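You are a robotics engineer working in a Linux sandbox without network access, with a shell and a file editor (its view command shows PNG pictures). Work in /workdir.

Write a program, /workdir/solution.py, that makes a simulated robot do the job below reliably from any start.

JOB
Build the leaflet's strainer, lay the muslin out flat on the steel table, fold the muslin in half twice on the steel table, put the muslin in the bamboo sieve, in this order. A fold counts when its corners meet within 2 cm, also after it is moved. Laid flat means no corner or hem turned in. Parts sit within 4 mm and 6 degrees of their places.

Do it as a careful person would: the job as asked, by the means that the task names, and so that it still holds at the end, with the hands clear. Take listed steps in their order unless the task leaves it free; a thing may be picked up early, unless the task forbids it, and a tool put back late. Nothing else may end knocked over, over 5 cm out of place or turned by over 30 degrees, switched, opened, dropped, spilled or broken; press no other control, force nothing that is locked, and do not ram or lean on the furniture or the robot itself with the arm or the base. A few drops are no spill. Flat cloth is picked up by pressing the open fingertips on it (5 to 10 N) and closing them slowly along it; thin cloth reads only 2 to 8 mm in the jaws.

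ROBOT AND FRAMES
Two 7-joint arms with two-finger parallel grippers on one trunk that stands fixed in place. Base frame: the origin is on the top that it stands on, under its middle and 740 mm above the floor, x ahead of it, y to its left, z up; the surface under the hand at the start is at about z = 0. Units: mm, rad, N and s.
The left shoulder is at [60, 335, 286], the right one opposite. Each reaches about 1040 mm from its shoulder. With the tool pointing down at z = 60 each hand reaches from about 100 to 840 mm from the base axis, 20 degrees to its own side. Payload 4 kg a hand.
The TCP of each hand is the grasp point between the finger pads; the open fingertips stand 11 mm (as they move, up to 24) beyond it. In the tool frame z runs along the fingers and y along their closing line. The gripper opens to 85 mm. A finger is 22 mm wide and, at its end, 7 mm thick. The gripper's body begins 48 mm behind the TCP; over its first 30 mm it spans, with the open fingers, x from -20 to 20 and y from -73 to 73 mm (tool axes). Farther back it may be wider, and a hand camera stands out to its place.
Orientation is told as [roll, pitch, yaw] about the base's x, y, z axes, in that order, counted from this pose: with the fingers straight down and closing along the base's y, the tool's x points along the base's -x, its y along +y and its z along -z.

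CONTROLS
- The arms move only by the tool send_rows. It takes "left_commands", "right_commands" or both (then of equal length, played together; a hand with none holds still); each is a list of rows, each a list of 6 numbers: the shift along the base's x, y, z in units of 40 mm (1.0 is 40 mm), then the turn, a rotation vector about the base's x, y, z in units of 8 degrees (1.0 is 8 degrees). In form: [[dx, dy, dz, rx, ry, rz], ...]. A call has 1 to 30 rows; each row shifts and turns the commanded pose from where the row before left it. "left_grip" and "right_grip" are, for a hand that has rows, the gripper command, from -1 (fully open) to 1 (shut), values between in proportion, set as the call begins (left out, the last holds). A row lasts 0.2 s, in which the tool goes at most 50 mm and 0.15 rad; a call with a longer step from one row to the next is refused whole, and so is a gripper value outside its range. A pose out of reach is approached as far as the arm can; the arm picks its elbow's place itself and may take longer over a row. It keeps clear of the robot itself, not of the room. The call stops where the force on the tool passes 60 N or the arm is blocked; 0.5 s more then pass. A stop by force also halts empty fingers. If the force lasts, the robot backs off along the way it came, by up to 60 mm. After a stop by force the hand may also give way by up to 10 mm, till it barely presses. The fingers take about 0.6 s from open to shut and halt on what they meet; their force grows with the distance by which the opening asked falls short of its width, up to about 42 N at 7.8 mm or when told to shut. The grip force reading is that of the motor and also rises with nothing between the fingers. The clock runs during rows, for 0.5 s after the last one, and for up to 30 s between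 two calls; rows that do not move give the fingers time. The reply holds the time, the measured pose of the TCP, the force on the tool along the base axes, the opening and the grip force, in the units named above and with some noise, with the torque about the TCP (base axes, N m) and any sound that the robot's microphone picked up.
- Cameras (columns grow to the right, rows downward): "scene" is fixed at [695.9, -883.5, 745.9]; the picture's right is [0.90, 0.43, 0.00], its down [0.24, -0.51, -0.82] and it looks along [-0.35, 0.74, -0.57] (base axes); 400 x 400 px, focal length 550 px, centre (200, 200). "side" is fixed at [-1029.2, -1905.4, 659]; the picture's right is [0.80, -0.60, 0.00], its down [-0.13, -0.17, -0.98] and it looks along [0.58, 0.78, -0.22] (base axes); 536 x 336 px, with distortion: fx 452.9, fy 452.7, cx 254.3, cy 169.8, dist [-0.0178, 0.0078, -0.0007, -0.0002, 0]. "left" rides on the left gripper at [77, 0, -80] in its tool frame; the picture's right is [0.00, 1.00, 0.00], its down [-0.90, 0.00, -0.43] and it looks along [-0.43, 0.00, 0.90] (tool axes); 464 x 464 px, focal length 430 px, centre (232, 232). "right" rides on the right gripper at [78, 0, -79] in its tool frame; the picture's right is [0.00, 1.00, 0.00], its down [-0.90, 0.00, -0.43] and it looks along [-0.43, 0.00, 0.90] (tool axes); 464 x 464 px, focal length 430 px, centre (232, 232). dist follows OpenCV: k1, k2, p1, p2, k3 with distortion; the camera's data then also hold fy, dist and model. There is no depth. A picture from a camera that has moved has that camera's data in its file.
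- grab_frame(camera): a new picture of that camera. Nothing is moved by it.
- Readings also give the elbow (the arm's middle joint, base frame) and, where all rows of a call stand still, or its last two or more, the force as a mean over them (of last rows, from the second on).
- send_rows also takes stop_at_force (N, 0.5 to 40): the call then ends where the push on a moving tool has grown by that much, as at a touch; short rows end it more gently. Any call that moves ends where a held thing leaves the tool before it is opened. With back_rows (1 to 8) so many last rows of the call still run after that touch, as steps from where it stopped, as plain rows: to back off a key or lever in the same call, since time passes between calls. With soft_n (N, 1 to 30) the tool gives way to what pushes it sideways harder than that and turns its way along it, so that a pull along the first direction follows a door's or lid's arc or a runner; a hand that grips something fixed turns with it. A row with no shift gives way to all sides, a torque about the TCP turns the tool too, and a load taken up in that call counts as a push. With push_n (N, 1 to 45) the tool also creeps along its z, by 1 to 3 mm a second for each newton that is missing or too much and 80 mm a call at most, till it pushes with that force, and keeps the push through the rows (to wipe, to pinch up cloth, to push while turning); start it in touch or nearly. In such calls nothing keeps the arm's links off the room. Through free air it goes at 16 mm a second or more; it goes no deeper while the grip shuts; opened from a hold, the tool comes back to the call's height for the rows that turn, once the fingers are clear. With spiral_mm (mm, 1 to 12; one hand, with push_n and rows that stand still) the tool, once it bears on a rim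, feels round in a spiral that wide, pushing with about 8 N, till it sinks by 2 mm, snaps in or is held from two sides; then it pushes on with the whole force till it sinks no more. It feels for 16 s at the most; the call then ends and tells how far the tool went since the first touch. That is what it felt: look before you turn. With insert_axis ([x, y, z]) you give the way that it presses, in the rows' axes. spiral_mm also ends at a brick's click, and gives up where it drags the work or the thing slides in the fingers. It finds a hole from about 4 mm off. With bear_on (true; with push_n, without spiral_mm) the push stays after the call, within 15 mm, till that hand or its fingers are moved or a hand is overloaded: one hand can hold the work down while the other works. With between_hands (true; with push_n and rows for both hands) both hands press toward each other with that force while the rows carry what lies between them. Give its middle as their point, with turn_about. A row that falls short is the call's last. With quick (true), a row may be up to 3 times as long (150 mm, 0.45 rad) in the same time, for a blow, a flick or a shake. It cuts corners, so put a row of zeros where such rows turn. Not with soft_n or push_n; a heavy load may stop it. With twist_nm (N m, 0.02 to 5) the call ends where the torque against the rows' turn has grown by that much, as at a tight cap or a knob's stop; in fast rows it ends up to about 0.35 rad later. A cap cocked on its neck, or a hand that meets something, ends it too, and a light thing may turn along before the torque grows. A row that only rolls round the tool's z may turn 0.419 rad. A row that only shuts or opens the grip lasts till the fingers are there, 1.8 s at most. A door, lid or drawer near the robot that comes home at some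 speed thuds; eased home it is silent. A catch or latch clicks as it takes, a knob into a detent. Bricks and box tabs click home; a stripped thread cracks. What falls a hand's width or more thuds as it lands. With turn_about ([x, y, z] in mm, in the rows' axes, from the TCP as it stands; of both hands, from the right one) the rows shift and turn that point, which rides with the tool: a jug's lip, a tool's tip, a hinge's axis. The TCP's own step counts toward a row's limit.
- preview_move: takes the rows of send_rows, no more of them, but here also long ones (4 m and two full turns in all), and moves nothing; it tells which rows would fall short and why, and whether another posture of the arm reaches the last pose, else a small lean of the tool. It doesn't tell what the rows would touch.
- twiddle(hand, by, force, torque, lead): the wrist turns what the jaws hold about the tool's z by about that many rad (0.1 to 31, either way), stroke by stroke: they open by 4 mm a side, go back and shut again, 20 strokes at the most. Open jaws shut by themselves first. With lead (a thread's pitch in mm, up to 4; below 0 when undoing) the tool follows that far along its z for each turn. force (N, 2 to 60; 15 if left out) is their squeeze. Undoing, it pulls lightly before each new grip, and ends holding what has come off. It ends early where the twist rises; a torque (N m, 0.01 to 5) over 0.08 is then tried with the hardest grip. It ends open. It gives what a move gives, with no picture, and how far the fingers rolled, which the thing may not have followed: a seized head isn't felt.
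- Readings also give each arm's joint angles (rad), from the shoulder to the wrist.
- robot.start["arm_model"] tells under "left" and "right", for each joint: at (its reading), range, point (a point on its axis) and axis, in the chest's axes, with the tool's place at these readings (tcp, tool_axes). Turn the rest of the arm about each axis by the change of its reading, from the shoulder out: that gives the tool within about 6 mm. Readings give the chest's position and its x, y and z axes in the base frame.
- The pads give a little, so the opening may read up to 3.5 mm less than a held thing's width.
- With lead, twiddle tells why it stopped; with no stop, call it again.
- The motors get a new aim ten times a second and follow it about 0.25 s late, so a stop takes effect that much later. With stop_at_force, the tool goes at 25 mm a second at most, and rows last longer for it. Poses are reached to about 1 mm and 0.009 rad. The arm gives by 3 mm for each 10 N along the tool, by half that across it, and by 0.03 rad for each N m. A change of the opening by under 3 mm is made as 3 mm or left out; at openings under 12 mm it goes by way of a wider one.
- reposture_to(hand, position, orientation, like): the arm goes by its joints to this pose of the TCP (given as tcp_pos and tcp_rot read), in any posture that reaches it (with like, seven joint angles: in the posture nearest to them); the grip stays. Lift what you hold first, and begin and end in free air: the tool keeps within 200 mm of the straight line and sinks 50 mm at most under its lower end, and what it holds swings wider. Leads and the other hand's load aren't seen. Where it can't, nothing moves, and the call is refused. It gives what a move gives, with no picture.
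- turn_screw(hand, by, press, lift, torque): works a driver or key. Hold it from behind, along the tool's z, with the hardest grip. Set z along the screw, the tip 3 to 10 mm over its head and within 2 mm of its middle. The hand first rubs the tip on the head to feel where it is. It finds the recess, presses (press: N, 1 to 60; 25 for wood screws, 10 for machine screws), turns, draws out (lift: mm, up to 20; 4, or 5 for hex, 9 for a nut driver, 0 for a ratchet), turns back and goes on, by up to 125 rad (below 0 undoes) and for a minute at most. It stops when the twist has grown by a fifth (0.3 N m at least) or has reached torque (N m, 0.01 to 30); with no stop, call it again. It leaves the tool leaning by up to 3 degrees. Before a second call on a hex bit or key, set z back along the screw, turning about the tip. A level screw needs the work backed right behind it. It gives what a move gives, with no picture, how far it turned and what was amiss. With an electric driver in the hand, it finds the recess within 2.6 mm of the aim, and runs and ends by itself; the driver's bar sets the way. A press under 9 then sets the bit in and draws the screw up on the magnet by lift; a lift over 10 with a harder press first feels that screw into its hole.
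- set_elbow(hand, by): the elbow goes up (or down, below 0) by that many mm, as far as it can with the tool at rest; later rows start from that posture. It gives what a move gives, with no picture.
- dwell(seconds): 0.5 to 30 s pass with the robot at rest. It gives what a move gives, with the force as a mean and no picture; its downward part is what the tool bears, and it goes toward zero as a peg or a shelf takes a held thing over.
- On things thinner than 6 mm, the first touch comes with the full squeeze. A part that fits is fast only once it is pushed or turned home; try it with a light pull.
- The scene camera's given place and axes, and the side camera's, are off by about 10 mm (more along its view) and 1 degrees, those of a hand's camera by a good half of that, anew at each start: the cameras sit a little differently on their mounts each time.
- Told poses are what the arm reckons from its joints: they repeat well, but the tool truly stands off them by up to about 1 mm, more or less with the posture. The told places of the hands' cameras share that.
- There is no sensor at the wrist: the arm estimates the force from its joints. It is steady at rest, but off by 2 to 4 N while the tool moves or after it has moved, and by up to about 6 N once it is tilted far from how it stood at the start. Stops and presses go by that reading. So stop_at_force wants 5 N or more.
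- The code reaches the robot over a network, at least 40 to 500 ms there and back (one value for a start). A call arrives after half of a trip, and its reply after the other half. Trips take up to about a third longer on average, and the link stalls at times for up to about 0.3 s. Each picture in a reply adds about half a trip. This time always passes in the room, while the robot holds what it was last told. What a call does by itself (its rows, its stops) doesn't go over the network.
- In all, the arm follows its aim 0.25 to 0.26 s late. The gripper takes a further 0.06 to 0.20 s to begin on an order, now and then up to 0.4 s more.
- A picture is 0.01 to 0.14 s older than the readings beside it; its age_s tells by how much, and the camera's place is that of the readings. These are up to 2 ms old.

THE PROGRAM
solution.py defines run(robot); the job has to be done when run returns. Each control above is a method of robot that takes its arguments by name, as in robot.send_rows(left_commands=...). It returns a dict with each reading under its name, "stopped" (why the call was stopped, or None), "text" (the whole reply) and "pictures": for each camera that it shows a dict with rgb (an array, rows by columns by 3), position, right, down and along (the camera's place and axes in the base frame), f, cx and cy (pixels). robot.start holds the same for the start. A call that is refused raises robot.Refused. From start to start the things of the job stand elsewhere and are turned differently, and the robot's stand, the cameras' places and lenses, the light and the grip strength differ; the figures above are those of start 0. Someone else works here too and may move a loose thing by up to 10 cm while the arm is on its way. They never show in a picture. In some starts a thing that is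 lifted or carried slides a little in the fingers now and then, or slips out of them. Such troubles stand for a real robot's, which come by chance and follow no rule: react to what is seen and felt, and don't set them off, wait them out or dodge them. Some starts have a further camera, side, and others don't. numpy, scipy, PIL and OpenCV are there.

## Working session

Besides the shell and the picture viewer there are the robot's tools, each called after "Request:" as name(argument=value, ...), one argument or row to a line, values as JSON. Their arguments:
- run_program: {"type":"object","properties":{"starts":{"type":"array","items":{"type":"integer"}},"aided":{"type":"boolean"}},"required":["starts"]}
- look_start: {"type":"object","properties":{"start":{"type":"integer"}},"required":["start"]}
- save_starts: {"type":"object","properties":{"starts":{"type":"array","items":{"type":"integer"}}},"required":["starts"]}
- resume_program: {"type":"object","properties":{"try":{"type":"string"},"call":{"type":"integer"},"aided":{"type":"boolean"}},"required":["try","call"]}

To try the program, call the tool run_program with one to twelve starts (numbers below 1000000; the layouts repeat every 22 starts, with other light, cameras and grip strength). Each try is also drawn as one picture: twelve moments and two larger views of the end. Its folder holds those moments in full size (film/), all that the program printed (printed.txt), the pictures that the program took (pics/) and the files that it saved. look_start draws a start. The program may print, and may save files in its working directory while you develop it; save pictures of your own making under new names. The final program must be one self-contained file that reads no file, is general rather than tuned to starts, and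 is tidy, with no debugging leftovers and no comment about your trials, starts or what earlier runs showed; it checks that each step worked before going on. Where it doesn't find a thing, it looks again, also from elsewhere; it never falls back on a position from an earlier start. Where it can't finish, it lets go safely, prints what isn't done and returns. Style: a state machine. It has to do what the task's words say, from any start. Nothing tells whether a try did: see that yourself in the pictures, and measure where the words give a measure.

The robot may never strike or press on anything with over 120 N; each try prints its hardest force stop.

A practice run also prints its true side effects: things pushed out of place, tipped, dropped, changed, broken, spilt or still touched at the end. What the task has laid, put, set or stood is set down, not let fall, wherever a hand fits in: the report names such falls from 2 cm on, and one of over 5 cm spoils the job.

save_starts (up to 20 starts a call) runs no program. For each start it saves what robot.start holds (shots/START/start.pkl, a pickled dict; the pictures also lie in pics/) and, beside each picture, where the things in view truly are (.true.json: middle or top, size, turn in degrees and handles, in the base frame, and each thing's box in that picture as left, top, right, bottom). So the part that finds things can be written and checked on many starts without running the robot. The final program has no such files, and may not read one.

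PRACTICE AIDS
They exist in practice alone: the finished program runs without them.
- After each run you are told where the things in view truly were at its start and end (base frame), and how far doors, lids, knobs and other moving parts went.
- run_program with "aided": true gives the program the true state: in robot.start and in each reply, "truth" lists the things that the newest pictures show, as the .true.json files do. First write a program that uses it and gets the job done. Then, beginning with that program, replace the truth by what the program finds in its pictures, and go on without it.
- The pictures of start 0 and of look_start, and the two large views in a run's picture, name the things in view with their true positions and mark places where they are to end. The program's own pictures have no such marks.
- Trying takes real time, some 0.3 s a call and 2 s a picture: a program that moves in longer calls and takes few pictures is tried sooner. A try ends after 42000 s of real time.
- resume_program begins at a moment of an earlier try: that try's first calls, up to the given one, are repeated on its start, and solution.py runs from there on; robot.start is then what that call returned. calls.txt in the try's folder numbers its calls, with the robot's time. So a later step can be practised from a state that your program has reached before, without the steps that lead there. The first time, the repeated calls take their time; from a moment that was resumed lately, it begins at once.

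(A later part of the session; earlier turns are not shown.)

```bash
cd /workdir; python3 tools/fs.py 051 m | cut -c1-400
```

```text
== 51_start104 on 1 hem 0 f1 0 f2 1 !s now the measured one !s now the measured one L0.21 SP w2.8,2.4 L0.73 SP w2.0,2.0 L0.88 SM L0.96
 266 FO0 |b l1(-6,16,7)r2(-9,12,1) w1.5,2.0 |j l1(-1,2,6)r2(0,13,-8) |u l0(27,12,5)l1(25,14,4)r2(19,13,14)r3(27,8,19) L0.48[3,10]
 293 FO1 |b l2(-10,8,14)l3(-6,16,19) w2.0,4.8 |j l2(-1,3,23)l3(-1,6,11) |u l0(7,29,1)l1(12,28,1)l2(39,23,9)l3(21,4,15) L0.24[5,26,29,29,32,34]
 322 ST |b w2.4,2.8 |j END 11,28,28,35,54,59
== 51_start108 on 1 hem 180 f1 1 f2 0 L0.23 SP w3.2,8.0 L0.81 SP w1.9,1.9 L0.92 SM L0.94 SM L0.94
 184 TU |b r0(-13,15,3)l3(-7,16,1) w1.9,1.9 |j r0(2,2,-7)l3(-2,11,-4) |u r0(-17,9,2)l3(5,3,9) L0.87 SM L0.96 SM L0.97
 238 FO0 |b r1(-3,12,23)l2(-10,11,8) w1.9,6.4 |j r1(2,4,21)l2(-3,7,6) |u r0(17,12,6)r1(23,14,3)l2(43,10,14)l3(43,16,17) L0.48[7,7]
 265 FO1 |b r0(-7,15,6)r1(-9,21,3) w2.9,3.2 |j r0(-0,12,-6)r1(1,19,2) |u r0(26,13,19)r1(34,17,14)r2(16,16,1)r3(22,14,3) L0.25[6,10,16,17,21,22]
 292 ST |b w3.5,3.5 |j END 6,13,15,17,21,22
== 51_start109 on 1 hem 0 f1 0 f2 1 L0.23 SP w1.6,2.4 L0.72 SP w3.2,2.7 L0.38 SP w2.4,1.9 L0.69 SP w1.9,1.6 L0.93 SM L0.93
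 194 TU |b r2(-12,16,8)l3(-9,17,8) w1.9,6.8 |j r2(-1,14,5)l3(-2,5,14) |u r2(17,15,12)l3(19,13,13) L0.87 SM L0.95 SM L0.94 SM L0.95
 270 FO0 |b l3(-4,10,10)r2(-6,22,1) w1.6,1.9 |j l3(-0,11,6)r2(-0,20,-10) |u l0(33,13,8)l3(21,12,7)r1(21,20,1)r2(9,18,16)
== 51_start110 on 1 hem 0 f1 1 f2 0 L0.22 SP w2.4,2.4 L0.4 SP w2.0,4.8 L0.53 SP w2.0,1.6 L0.9 SM L0.93 SM L0.42 SP w1.6,2.4 L0.4 SP w2.8,2.4 L0.43 SP w3.2,3.2 L0.39 SP w3.2,2.8 L0.41 SP w7.6,4.0
== 51_start111 on 1 hem 180 f1 1 f2 0 !s now the measured one L0.19 SP w1.9,1.9 L0.61 SP w1.9,2.5 L0.94 SM L0.95 SM L0.68 SP w1.6,1.9 L0.92 SM L0.93
 261 TU |b l0(-11,13,1)r3(-9,5,1) w1.9,1.9 |j l0(-1,5,9)r3(-8,14,-10) |u l0(29,14,11)r3(8,28,18) L0.94 SM L0.96
 310 FO0 |b l1(0,8,18)r2(-8,13,9) w1.9,1.9 |j l1(-0,-8,14)r2(-3,10,5) |u l0(26,7,8)l1(23,1,6)r2(37,14,9)r3(40,12,1) L0.48[7,9]
 340 FO1 |b l0(-6,18,8)l1(0,15,6) w2.5,3.1 |j l0(-1,8,3)l1(-0,9,-9) |u l0(8,4,28)l1(8,7,19)l2(24,20,5)l3(21,23,1)
== 51_start112 on 1 hem 0 f1 0 f2 1 L0.22 SP w2.4,1.6 L0.84
 132 TU |b l1(-6,18,9)r2(-9,22,1) w2.0,2.0 |j l1(-1,6,5)r2(-0,22,-2) |u l1(25,16,1)r2(14,22,11) L0.96
 151 FO0 |b r2(-7,20,11)l1(-6,5,1) w2.0,2.4 |j r2(-4,21,5)l1(1,1,-5) |u r2(37,20,7)r3(17,14,2)l0(10,12,1)l1(13,-3,11) L0.5[18,21]
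 178 FO1 |b r2(-14,10,7)r3(-7,-9,2) w2.0,2.4 |j r2(-4,14,5)r3(-3,-15,-4) |u r0(10,7,1)r1(-6,0,4)r2(12,19,24)r3(-12,-14,8) L0.24[16,18,26,30,33,44]
 206 ST |b w8.4,4.8 |j END 8,23,25,31,36,40
== 51_start113 on 1 hem 0 f1 0 f2 1 !thing above the batten !ell short of its place !ell short of its place !ell short of its place !ell short of its place !ell short of its place !ell short of its place !ell short of its place !ell short of its place !ell short of its place !ell short of its place !ell short of its place !ell short of its place !ell short of its place !ell short of its place
== 51_start114 on 1 hem 180 f1 1 f2 0 !ot between the fingers !s now the measured one L0.25 SP w2.4,1.6 L0.65 SP w1.6,2.4 L0.89 SP w1.9,1.6 L0.96 SM L0.95 SM L0.94
 234 TU |b l3(-7,20,1)r2(-12,19,1) w1.9,1.6 |j l3(-1,17,1)r2(-9,9,-11) |u l3(6,18,12)r2(-6,17,12) L0.9 SM L0.95
 285 FO0 |b l0(-7,19,8)r1(-1,14,19) w1.6,1.6 |j l0(-0,17,4)r1(0,0,16) |u l0(40,22,10)l3(43,24,12)r1(24,9,2)r2(22,17,1) L0.49[4,8]
 312 FO1 |b l1(-6,20,2)l2(-13,18,1) w2.4,3.2 |j l1(-0,17,2)l2(0,12,5) |u l0(16,15,5)l1(22,18,16)l2(21,14,13)l3(19,21,7) L0.24[5,6,9,10,10,13]
 340 ST |b w2.7,2.7 |j END 9,11,14,15,17,17
== 51_start115 on 1 hem 0 f1 0 f2 1 !s now the measured one !s now the measured one L0.23 SP w1.9,1.6 L0.63
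 204 TU |b r1(38,-5,1)l2(39,6,1) w1.9,1.9 |j r1(8,10,-42)l2(4,18,-31) |u r1(-27,15,10)l2(-33,22,1) L0.79 SM L0.84 SM L0.84 SM L0.84
 304 TU |b l3(-11,21,1)r2(-2,-25,2) w1.6,2.7 |j l3(-4,16,-16)r2(-5,-21,2) |u l3(30,25,6)r2(24,-20,10) L0.82 SM L0.84 SM L0.84 SM L0.84
 404 TU |b l1(20,15,3)r2(29,24,5) w2.4,2.7 |j l1(-0,16,-5)r2(-8,25,-26) |u l1(3,15,3)r2(-16,28,4)
== 51_start116 on 1 hem 180 f1 1 f2 0 !ot between the fingers !s now the measured one !s now the measured one L0.21 SP w1.5,2.0 L0.55 SP w2.0,3.5 L0.95 SM L0.98 SM L0.97
 262 TU |b l3(12,-3,1)r2(-11,17,2) w2.0,2.0 |j l3(1,-7,-6)r2(-5,13,-5) |u l3(12,-8,7)r2(27,22,12) L0.98 SM L0.97
 306 FO0 |b l0(-7,16,1)r1(0,7,21) w2.0,2.0 |j l0(-1,14,-2)r1(0,-1,17) |u l0(1,19,15)l3(22,13,15)r1(24,-8,7)r2(22,12,7) L0.47[20,23]
 333 FO1 |b r1(13,22,7)r2(-7,20,7) w2.5,2.8 |j r1(-1,15,2)r2(-3,11,-2) |u r0(20,-12,2)r1(16,16,16)r2(17,19,21)r3(10,18,14) L0.23[6,7,10,32,34,36]
 362 ST |b w2.5,2.8 |j END 14,21,27,27,34,35
== 51_start117 on 1 hem 0 f1 0 f2 1 L0.27 SP w2.4,2.0 L0.78 SP w1.5,2.4 L0.96 SM L0.97 SM L0.96
 177 FO0 |b l2(-5,15,1)r3(-9,17,9) w2.0,2.0 |j l2(-0,17,-6)r3(0,16,3) |u l1(21,8,19)l2(4,18,16)r0(37,16,5)r3(7,11,18) L0.49[20,33]
 204 FO1 |b l0(-11,20,5)l3(-3,-9,18) w2.0,9.2 |j l0(-3,7,9)l3(-3,-8,12) |u l0(17,5,20)l1(13,19,13)l2(26,4,13)l3(32,-9,4) L0.25[11,16,17,20,26,35]
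 232 ST |b w2.4,2.4 |j END 3,23,23,31,50,50
== 051_start99 on 1 hem 0 f1 0 f2 1 L0.22 SP w2.8,2.4 L0.56 SP w2.4,1.6 L0.82 SP w2.0,2.0 L0.92 SM L0.92
 194 TU |b r3(-12,18,1)l0(-8,18,3) w2.0,2.0 |j r3(-4,10,-15)l0(0,17,4) |u r3(6,4,18)l0(19,25,13) L0.95 SM L0.96 SM L0.91 SM L0.94 SM L0.95 SM
```

```bash
cd /workdir && wc -l src/*.py && cat src/70_job.py
```

```text
  107 src/10_geometry.py
  318 src/20_vision.py
  135 src/30_outline.py
  343 src/40_motion.py
  305 src/50_strainer.py
  217 src/60_courses.py
  350 src/65_muslin.py
  138 src/70_job.py
   43 src/shim.py
 1956 total


# ---------------------------------------------------------------- the state machine

State = Enum("State", "SURVEY INSPECT ADD_BATTEN ADD_SIEVE ASSESS SPREAD SMOOTH TURN_OVER SHIFT FOLD STOW VERIFY DONE")


class Job:
    """Each state's action gives the next state. A setback leads to the state's fallback, which looks again."""

    def __init__(self, robot):
        self.robot, self.room = robot, Room()
        self.arms = Arms(robot, self.room)
        self.strainer = Strainer(self.arms, self.room)
        self.muslin = None
        self.built = self.laid_flat = self.stowed = False
        # For each state: its action, its fallback, and how often it may be entered.
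        self.states = {
            State.SURVEY: (self.survey, State.SURVEY, 3),
            State.INSPECT: (self.inspect, State.INSPECT, 36),
            State.ADD_BATTEN: (self.add_batten, State.INSPECT, 16),
            State.ADD_SIEVE: (self.add_sieve, State.INSPECT, 8),
            State.ASSESS: (self.assess, State.ASSESS, 90),
            State.SPREAD: (self.spread, State.ASSESS, 25),
            State.SMOOTH: (self.smooth, State.ASSESS, 30),
            State.TURN_OVER: (self.turn_over, State.ASSESS, 10),
            State.SHIFT: (self.shift, State.ASSESS, 10),
            State.FOLD: (self.fold, State.ASSESS, 14),
            State.STOW: (self.stow, State.ASSESS, 8),
            State.VERIFY: (self.verify, State.ASSESS, 8)}

    def run(self):
        state, entries = State.SURVEY, Counter()
        while state is not State.DONE:
            action, fallback, limit = self.states[state]
            entries[state] += 1
            if entries[state] > limit:
                break
            note('STATE', state.name)
            try:
                state = action()
            except OutOfReach as setback:
                note('SETBACK', setback)
                print(f"{state.name}: {setback}")
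                state = State.SHIFT
            except (Setback, self.robot.Refused) as setback:
                note('SETBACK', setback)
                print(f"{state.name}: {setback}")
                state = fallback
                with suppress(Setback, self.robot.Refused):
                    self.arms.settle()
        with suppress(Setback, self.robot.Refused):
            self.arms.settle()
            self.arms.park(*HANDS)
        print("Done." if state is State.DONE else "Not done: " + ", ".join(self.steps_left()) + ".")

    def steps_left(self):
        steps = {"building the strainer": self.built, "laying the muslin out flat": self.laid_flat,
                 "folding the muslin twice": self.laid_flat and self.muslin.folds == 2, "putting the muslin in the sieve": False}
        return [step for step, done in steps.items() if not done]

    def survey(self):
        self.strainer.survey()
        return State.INSPECT

    def inspect(self):
        strainer = self.strainer
        strainer.inspect_pan()
        note('pan', strainer.pan.pose, [(p.pose, round(p.match, 2)) for k in SEATS for p in strainer.parts[k]], true('pan'), true('sieve'))
        self.built = not strainer.free_seats(SIEVE)
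        if not self.built:
            return State.ADD_BATTEN if strainer.free_seats(BATTEN) and not strainer.parts[SIEVE] else State.ADD_SIEVE
        self.muslin = self.muslin or Muslin(self.arms, self.room)
        keep(self)
        return State.VERIFY if self.stowed else State.ASSESS

    def add_batten(self):
        self.strainer.add(BATTEN)
        return State.INSPECT

    def add_sieve(self):
        self.strainer.add(SIEVE)
        return State.INSPECT

    def assess(self):
        """Looks at the muslin and chooses what it needs. After a fold that has gone wrong it is spread out anew."""
        muslin = self.muslin
        muslin.look()
        if muslin.is_in_shape():
            if muslin.is_neat() or muslin.folds:
                self.laid_flat = True
                note('FLAT', muslin.folds)
                return State.STOW if muslin.folds == 2 else State.FOLD
            if muslin.yields_to_smoothing():
                return State.SMOOTH
            if not muslin.folds and muslin.cover > 0.89:
                return State.TURN_OVER
        if muslin.folds and V.get('on'):
            return State.STOW if muslin.folds == 2 else State.FOLD
        muslin.folds = 0
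        return State.TURN_OVER if muslin.cover > 0.5 and muslin.sound_hems() else State.SPREAD

    def spread(self):
        self.muslin.spread()
        return State.ASSESS

    def smooth(self):
        self.muslin.smooth()
        return State.ASSESS

    def turn_over(self):
        self.muslin.turn_over()
        return State.ASSESS

    def shift(self):
        self.muslin.shift()
        return State.ASSESS

    def fold(self):
        self.muslin.fold()
        return State.ASSESS

    def stow(self):
        self.strainer.inspect_pan()
        if not self.strainer.free_seats(SIEVE):
            self.muslin.stow(self.strainer.parts[SIEVE][0])
            self.stowed = True
        return State.VERIFY if V.get('on') else State.INSPECT

    def verify(self):
        self.stowed = self.muslin.lies_in(self.strainer.parts[SIEVE][0])
        if not self.stowed and not V.get('on'):
            raise Setback("the muslin does not lie wholly in the sieve")
        return State.DONE


def run(robot):
    Job(robot).run()
```

```bash
cd /workdir && cat src/65_muslin.py | head -c 29000
```

```text
# ---------------------------------------------------------------- the muslin

SIEVE_WALLS = Shape("sieve", tuple(box for wall in ((99, 108), (-108, -99))
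                                  for box in ((wall, (-108, 108), (0, 42)), ((-108, 108), wall, (0, 42)))), 90)


class OutOfReach(Setback):
    """The muslin lies where the hands cannot work on it."""


class Muslin:
    """Spreads, folds and carries the muslin with both hands."""

    def __init__(self, arms, room):
        self.arms, self.room = arms, room
        self.lanes = lanes_in(room)
        self.folding_lanes = [(cost + folding_cost(room, *lane), *lane) for cost, *lane in sorted(self.lanes)[:16]]
        self.place, self.outline = min(self.lanes)[2], None
        self.folds, self.way = 0, np.zeros(2)    # the way in which an edge was last laid down
        self.lays, self.turned, self.shifts, self.misses = 0, False, 0, 0
        self.flaws = []                       # how rumpled it was before each smoothing since it was last put down
        self.tried_tips, self.doubt = [], 0.0

    # ---- looking

    def glance(self, place):
        """A view from each hand, looking back towards the robot, where the steel mirrors least."""
        return self.arms.look_from({
            hand: self.arms.viewpoint(hand, at_height(place + [-15, 50 * SIDE[hand]], 0), 560,
                                      [180 + 35 * SIDE[hand]], (20, 28)) for hand in HANDS})

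    def look(self):
        """Finds the outline, and looks from elsewhere for as long as that shows more of it."""
        views, place, unseen = [], self.place, np.inf
        for elsewhere in ((330, -60), (330, 260), (200, 60), None):
            views += self.glance(np.clip(place, (230, -90), (420, 170)))
            self.outline, place = find_cloth(views, self.room), elsewhere
            if self.outline is not None:
                if not 12 <= len(self.outline.hidden) < unseen - 8:
                    break
                place, unseen = self.outline.hidden.mean(axis=0), len(self.outline.hidden)
        if self.outline is None:
            raise Setback("the muslin is not in view on the table")
        self.place = self.outline.middle
        note('LOOK', len(views), round(self.outline.area / HEM ** 2, 2), self.outline.sides, self.outline.dents, self.place, true('muslin'))

    def edges(self, poses, corners, ahead, stack):
        """Looks from these poses at the edge between these corners, which should lie so far ahead of the fingertips.

        Gives how much farther each hand sees it (not a number if it does not), and the cloth's shift along that edge.
        """
        way, hems, shifts = direction(edge_pose(*corners)[YAW]), [], []
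        for hand, p in poses.items():
            view, tips = self.arms.look(hand), fingertips(p)
            outward = across(way) * np.sign((tips - corners.mean(axis=0)) @ across(way))
            hems.append(edge_beyond(view, tips + ahead * way, np.sign(ahead) * way, -outward))
            beyond = edge_beyond(view, tips + stack.inset * outward + 20 * way, outward, way)
            shifts += [beyond * outward] * int(np.isfinite(beyond))
        note('hems', hems, [s @ across(way) for s in shifts])
        return hems, np.mean(shifts or [[0, 0]], axis=0)

    @property
    def stack(self):
        return STACKS[self.folds]

    @property
    def cover(self):
        """The area that it covers, as a share of what it should."""
        return self.outline.area / np.prod(self.stack.size)

    @property
    def flaw(self):
        return np.maximum([*self.outline.dents - 8, *shortfall(self.outline, self.stack) - 10], 0).sum()

    def is_in_shape(self):
        """Whether it lacks no more than smoothing."""
        if self.cover < (0.74 if self.turned and self.lays > 1 else 0.85):
            return False
        return (self.outline.sides < np.tile(self.stack.size, 2) * 1.03 + 9).all()

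    def is_neat(self):
        """Whether no corner or hem is turned in. A corner that only curls up looks a little blunt however often it is stroked."""
        allowance = 4 * (len(self.flaws) > 1)
        return (self.cover > 0.92 and self.outline.dents.max() <= 12 + allowance
                and shortfall(self.outline, self.stack).max() <= 16 + allowance)

    def yields_to_smoothing(self):
        least = 3 if self.turned or self.folds else 1
        return len(self.flaws) < least or len(self.flaws) < 5 and self.flaw < self.flaws[-1] - 6

    def lies_in(self, sieve):
        """Whether the sieve's floor is covered with cloth, and its rim is bare."""
        self.arms.park("left")
        view = self.arms.look_at("right", sieve.pose[:3], 370, [270], [0])
        points = Grid((-104, -104), (105, 105), 2.0).points
        out = np.abs(points).max(axis=-1)
        cloth = pale(*view.tint) & view.clear
        floor, rim = (sample(cloth, view.project(to_base(sieve.pose, at_height(points, z)))) for z in (8, 42))
        note('END', floor[out < 60].mean(), rim[out > 101].mean(), true('muslin'))
        return floor[out < 60].mean() > 0.5 and rim[out > 101].mean() < 0.06

    # ---- handling

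    def follow(self, course, step=30, **options):
        self.arms.move({hand: [poses[hand] for poses in course] for hand in course[0]}, step=step, **options)

    def carry(self, course, first, last, step):
        """Follows part of a course. If a hand has lost the cloth, takes it back to where the course began."""
        arms = self.arms
        try:
            self.follow(course[first:last], step)
            if min(map(arms.opening, course[0])) < 0.4:
                raise Slipped("the muslin is not between the fingers")
        except Setback:
            reached = np.argmin([sum(length(p - arms.pose(hand)) for hand, p in poses.items()) for poses in course[:last]])
            back = course[reached:0:-1] + [{hand: p + pose(z=self.stack.skim + 2) for hand, p in course[0].items()}]
            self.follow(back, step, despite_slips=True)
            self.let_go(course[0])
            self.misses, self.flaws = self.misses + 1, []
            raise

    def hover(self, poses, opening):
        self.arms.travel(raised(poses, 85), opening)

    def pinch(self, poses, gathered=None):
        """Presses the open fingertips on the cloth, gathers it between the hands if asked to, and closes them along it."""
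        arms = self.arms
        arms.move({hand: p + pose(z=self.stack.skim + 3.5) for hand, p in poses.items()}, step=20, rest=2)
        arms.shift(poses, (0, 0, 0), rest=7, push_n=9)
        if gathered and length(gathered["left"] - poses["left"]) > 3:
            arms.move({hand: arms.pose(hand) + gathered[hand] - poses[hand] for hand in HANDS}, step=8, push_n=9)
        arms.grip(poses, 0, push_n=9)
        note('pinched', [arms.opening(h) for h in poses])

    def take_edge(self, course, corners):
        """Pinches the edge at which a course begins, after a close look at it, and lifts it a little. Gives the cloth's shift along it."""
        inward = direction(edge_pose(*corners)[YAW])
        self.hover(course[0], self.stack.opening)
        hems, shift = self.edges(course[0], corners, -self.stack.depth, self.stack)
        if np.isnan(hems).any() and not self.misses:
            self.misses += 1
            raise Setback("the muslin's edge is not where it was")
        course[0] = moved(course[0], -inward, np.nan_to_num(hems))
        rel('b', course[0], inward, corners)
        self.pinch(course[0])
        self.carry(course, 1, 2, 30)
        snap(self.arms, 'j', course[1], inward, corners)
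        return shift

    def let_go(self, hands, opening=PINCH_OPENING):
        self.arms.grip(hands, opening)
        self.arms.shift(hands, (0, 0, 70), step=18, rest=0)

    def lay_edge(self, poses, way, corners):
        """Lets go of an edge, and gives it room to open out."""
        self.arms.grip(HANDS, 24)
        self.follow([raised(moved(poses, way, 14), 30)], 15)
        snap(self.arms, 'up', poses, way, corners)
        self.follow([raised(moved(poses, way, 14), 70)], 25)
        self.way, self.misses, self.flaws = way, 0, []

    def shift(self):
        """Draws it over the table, by its leading edge, to a lane that suits the way it lies."""
        yaw = heading(self.outline.box[1] - self.outline.box[0])
        goal = min(lane for lane in self.lanes[self.folds] if abs(wrap(lane[1] - yaw, 90)) <= 8)[2]
        if length(goal - self.place) < 35:
            goal = goal + 55 * direction(270 + 135 * self.shifts)
        self.shifts += 1
        way, rim = unit(goal - self.place), self.outline.points
        point = rim[(unit(rim - self.place) @ way).argmax()] - 30 * way
        plans = [plan_course(self.room, [{hand: unwound(hand, pose(*point, 0, yaw)) + pose(*by)} for by in ((0, 0), goal - self.place)])
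                 for hand in HANDS for yaw in range(0, 360, 60)]
        (hand, press), = min(plans, key=lambda plan: plan[0])[1][0].items()
        note('SHIFT', hand, press, goal, min(p[0] for p in plans))
        self.arms.drag(hand, press + pose(z=self.stack.skim), goal - self.place)
        self.place = goal

    # ---- smoothing

    def plan_stroke(self, corners, end, outward, run):
        best, plan, start = 2.0, None, end - run * outward
        for rank, place in enumerate(holds_for(corners, start, outward)):
            for turn, (stroker, holder), yaw in itertools.product((90, 270, 0, 180), (HANDS, HANDS[::-1]),
                                                                  (heading(start - place), 180, 120, 240)):
                hold, first = unwound(holder, pose(*place, 0, yaw)), unwound(stroker, pose(*start, 0, heading(outward) + turn))
                extra = 0.15 * rank + 0.4 * (turn % 180 == 0)
                if extra < best:
                    stations = [{holder: hold, stroker: first + pose(*ahead * outward)} for ahead in (0, run)]
                    cost, course = plan_course(self.room, stations, best - extra, give=(45, 25, 35))
                    if course:
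                        best, plan = cost + extra - 0.05, (stroker, holder, course)
        return plan

    def stroke(self, corners, end, outward, run):
        """Holds the cloth down with one hand and brushes outward just over it with the other. Tells whether they could reach."""
        arms, plan = self.arms, self.plan_stroke(corners, end, outward, run)
        if plan is None:
            note('UNREACHED', end, outward)
            return False
        stroker, holder, (first, last) = plan
        arms.travel({hand: p + pose(z=60) for hand, p in first.items()}, 0)
        arms.move({hand: p + pose(z=self.stack.skim) for hand, p in first.items()}, step=20)
        arms.shift([holder], (0, 0, 0), rest=3, push_n=20, bear_on=True)
        arms.move({stroker: last[stroker] + pose(z=self.stack.skim)}, step=5, stop_at_force=9)
        note('stroke', arms.readings['stopped'], stroker, first[stroker], arms.pose(stroker) - last[stroker], arms.force(stroker), arms.force(holder))
        arms.shift(HANDS, (0, 0, 60), step=20, grips=dict.fromkeys(HANDS, 14))
        return True

    def smooth(self):
        """Strokes out what is turned in, by turns along the hems and along the diagonals."""
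        note('PASS', len(self.flaws))
        strokes = strokes_for(self.outline, self.stack, len(self.flaws) % 2)
        reached = [self.stroke(self.outline.corners, *stroke) for stroke in strokes]
        if reached and not any(reached):
            raise OutOfReach("a corner of the muslin is out of reach")
        self.flaws.append(self.flaw)

    # ---- laying out

    def plan_laying(self, lifting, start, span, splay, path, lanes):
        """The easiest way on from the first lines of a lift to laying the muslin in a lane: cost, up, down, and its middle then."""
        leeway = {"free": (YAW, PITCH)} if splay else {"free": (PITCH,), "give": (22, 40, 35)}
        holds = [hold for hold in TWO_HANDED if plan_line(self.room, lifting[:1], 2, [hold], **leeway)[2]]
        best, plan = min(lanes)[0] + 3, None
        for extra, angle, middle in sorted((cost + abs(wrap(angle - start[YAW])) / 300, angle, middle) for cost, angle, middle in lanes):
            if extra + 0.25 > best:
                break
            up, down = trailing(start, middle, angle, path)
            lines = lifting + [line(p, span, splay) for p in up + down] + [line(down[-1], HEM - 30 if splay else span, splay)]
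            cost, _, course = plan_line(self.room, lines, min(2, best - extra), holds, **leeway)
            if course:
                best, plan = cost + extra, (cost + extra, course[:-1 - len(down)], course[-1 - len(down):-1], middle)
        return plan

    def plan_spreading(self, a, b, flipped):
        """Plans lifting the muslin by two tips, and laying it out with the same or the other face up."""
        inset = 16 + 5 * (self.misses % 3)
        tips = [pose(*tip.place - inset * tip.outward, 0, heading(tip.outward)) for tip in ((a, b) if flipped else (b, a))]
        start, splay, way = edge_pose(*tips), 135 if flipped else 45, (tips[0] - tips[1])[:2]
        for tip, side in zip(tips, (1, -1)):
            tip[YAW] = start[YAW] + side * splay + wrap(tip[YAW] - start[YAW] - side * splay)
        span = min(length(way), HEM - 50)
        gathered = [tip - pose(*side * unit(way) * (length(way) - span) / 2) for tip, side in zip(tips, (1, -1))]
        return self.plan_laying([tips, gathered, [tip + pose(z=60) for tip in gathered]], start, span, splay, SPREADING, self.lanes)

    def spread(self):
        """Lifts the muslin by the two tips likeliest to be the ends of a hem, draws it taut between them and lays it out."""
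        arms, outline, flipped = self.arms, self.outline, self.lays % 4 == 0 and V['f1']

        def cost(pair):
            tried = sum(length(tip.place - place) < 55 for tip in pair for place in self.tried_tips)
            return hem_cost(outline, *pair) + self.doubt * tried

        for a, b in sorted(itertools.permutations(outline.tips, 2), key=cost)[:10]:
            plan = self.plan_spreading(a, b, flipped) if length(a.place - b.place) > 130 else None
            note('PAIR', cost((a, b)), a.place, a.angle, b.place, b.angle, 'flip', flipped, plan and plan[2][-1])
            if plan:
                break
        else:
            raise OutOfReach("no two tips of the muslin are within reach")
        _, up, down, middle = plan
        self.tried_tips, self.doubt = [a.place, b.place], 0.3 * self.misses
        self.hover(up[0], PINCH_OPENING)
        self.pinch(up[0], up[1])
        self.carry(up[1:], 1, 2, 30)
        self.follow(up[3:], 40, despite_slips=True)
        self.follow([widened(up[-1], HEM - 28)], 3, stop_at_force=7, despite_slips=True)
        span = length(fingertips(arms.pose("left")) - fingertips(arms.pose("right"))) - 8
        note('stretch', 0, span + 8, [arms.opening(h) for h in HANDS])
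        down = [widened(poses, span) for poses in down]
        self.follow(down, despite_slips=True)
        self.let_go(HANDS)
        self.misses, self.flaws = 0, []
        self.place, self.lays, self.turned = middle, self.lays + 1, flipped
        self.tried_tips, self.doubt = [fingertips(p) for p in down[-1].values()], 1.5 if span < HEM - 55 else 0.3
        self.way = unit(np.mean(self.tried_tips, axis=0) - middle)

    def plan_by_edge(self, edge, flipped):
        start, span, grip = edge_grip(*edge, self.stack, flipped)
        plan = self.plan_laying([grip, line(start + pose(z=60), span - 2)], start, span - 2, 0, LAYING, self.folding_lanes)
        note('PAIR', 0, edge[0], 0, edge[1], 0, 'TURN', flipped, plan and (plan[0], plan[1][0], plan[2][-1]))
        return plan and (plan[0], np.array(edge), *plan[1:])

    def sound_hems(self):
        """The ends of the hems that lie straight and open, the soundest first."""
        outline = self.outline
        if self.is_in_shape():
            return sorted(((outline.corners[k - 1], outline.corners[k], outline.dents[[k - 1, k]].max()) for k in range(4)), key=lambda h: h[2])
        hems = [(a.place, b.place, hem_cost(outline, a, b)) for a, b in itertools.permutations(outline.tips, 2)]
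        note('hemcosts', sorted(round(h[2], 2) for h in hems)[:3])
        return sorted((hem for hem in hems if hem[2] < 0.9 and length(hem[0] - hem[1]) > HEM - 45
                       and all(length(end - tip) > 55 for end in hem[:2] for tip in self.tried_tips)), key=lambda h: h[2])

    def turn_over(self):
        """Lays the muslin out by a hem. If it is in shape already, it is flipped, so that corners tucked under it come to lie on top."""
        flipped = bool(self.is_in_shape() and self.flaws or V['f2'])
        plan = next(filter(None, (self.plan_by_edge(hem[:2], flipped) for hem in self.sound_hems())), None)
        if plan is None:
            if not self.is_in_shape():
                return self.spread()
            raise OutOfReach("no hem of the muslin is within reach")
        _, hem, up, down, middle = plan
        self.take_edge(up, hem)
        self.follow(up[2:], 40, despite_slips=True)
        self.follow(down, despite_slips=True)
        self.place, self.lays, self.turned = middle, self.lays + 1, flipped or self.turned
        self.tried_tips = [fingertips(p) for p in down[-1].values()]
        self.lay_edge(down[-1], unit(np.mean(self.tried_tips, axis=0) - middle), np.array(self.tried_tips))

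    # ---- folding and stowing

    def fold(self):
        """Lays one edge on the opposite one, by sight. The first is the hem that was laid down last, as this undoes its curl."""
        options, stack = [], self.stack
        for k in (1, 3) if self.folds else range(4):
            corners = np.roll(self.outline.corners, -k, axis=0)
            cost, course = plan_edge(self.room, folding(corners, stack))
            options.append((cost + 3 * (unit(corners[0] - corners[3]) @ self.way * (-1 if V['hem'] else 1) < 0.7), course, corners))
        _, course, corners = min(options, key=lambda option: option[0])
        note('FOLD', self.folds, [o[0] for o in options], course and [p[3:] for p in course[0].values()], course and [p[3:] for p in course[-1].values()])
        if course is None:
            raise OutOfReach("the muslin's corners are out of reach")
        far = corners[:1:-1]
        way = direction(edge_pose(*far)[YAW])
        held = self.take_edge(course, corners[:2])
        self.carry(course, 2, -2, 18)
        for k in (-2, -1):
            shift = self.edges(course[k - 1], far, 60, stack)[1]
            course[k - 1:] = [moved(poses, shift - held, shift.any()) for poses in course[k - 1:]]
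            self.carry(course, k, k + 1 or None, 18)
        last = moved(course[-1], way, np.nan_to_num(self.edges(course[-1], far, stack.flap + 10, stack)[0]) + 10)
        self.follow([raised(last, stack.skim - 13)], 8, despite_slips=True)
        self.folds, self.place = self.folds + 1, halved(corners).mean(axis=0)
        self.lay_edge(last, way, far)

    def stow(self, sieve):
        """Takes the folded muslin by its last crease and lays it in the sieve."""
        self.room.things = [Thing(SIEVE_WALLS, sieve.pose) if thing is sieve else thing for thing in self.room.things]
        corners = max((np.roll(self.outline.box, k, axis=0) for k in range(4)),
                      key=lambda corners: direction(edge_pose(*corners[:2])[YAW]) @ self.way)
        cost, course = min((plan_edge(self.room, stowing(corners, sieve.pose, turn)) for turn in range(0, 360, 90)), key=lambda plan: plan[0])
        note('STOW', cost)
        if course is None:
            raise OutOfReach("the folded muslin is out of reach")
        self.take_edge(course, corners[:2])
        self.carry(course, 2, -4, 25)
        self.follow(course[-4:], 15, despite_slips=True)
        self.let_go(course[0], 26)
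```

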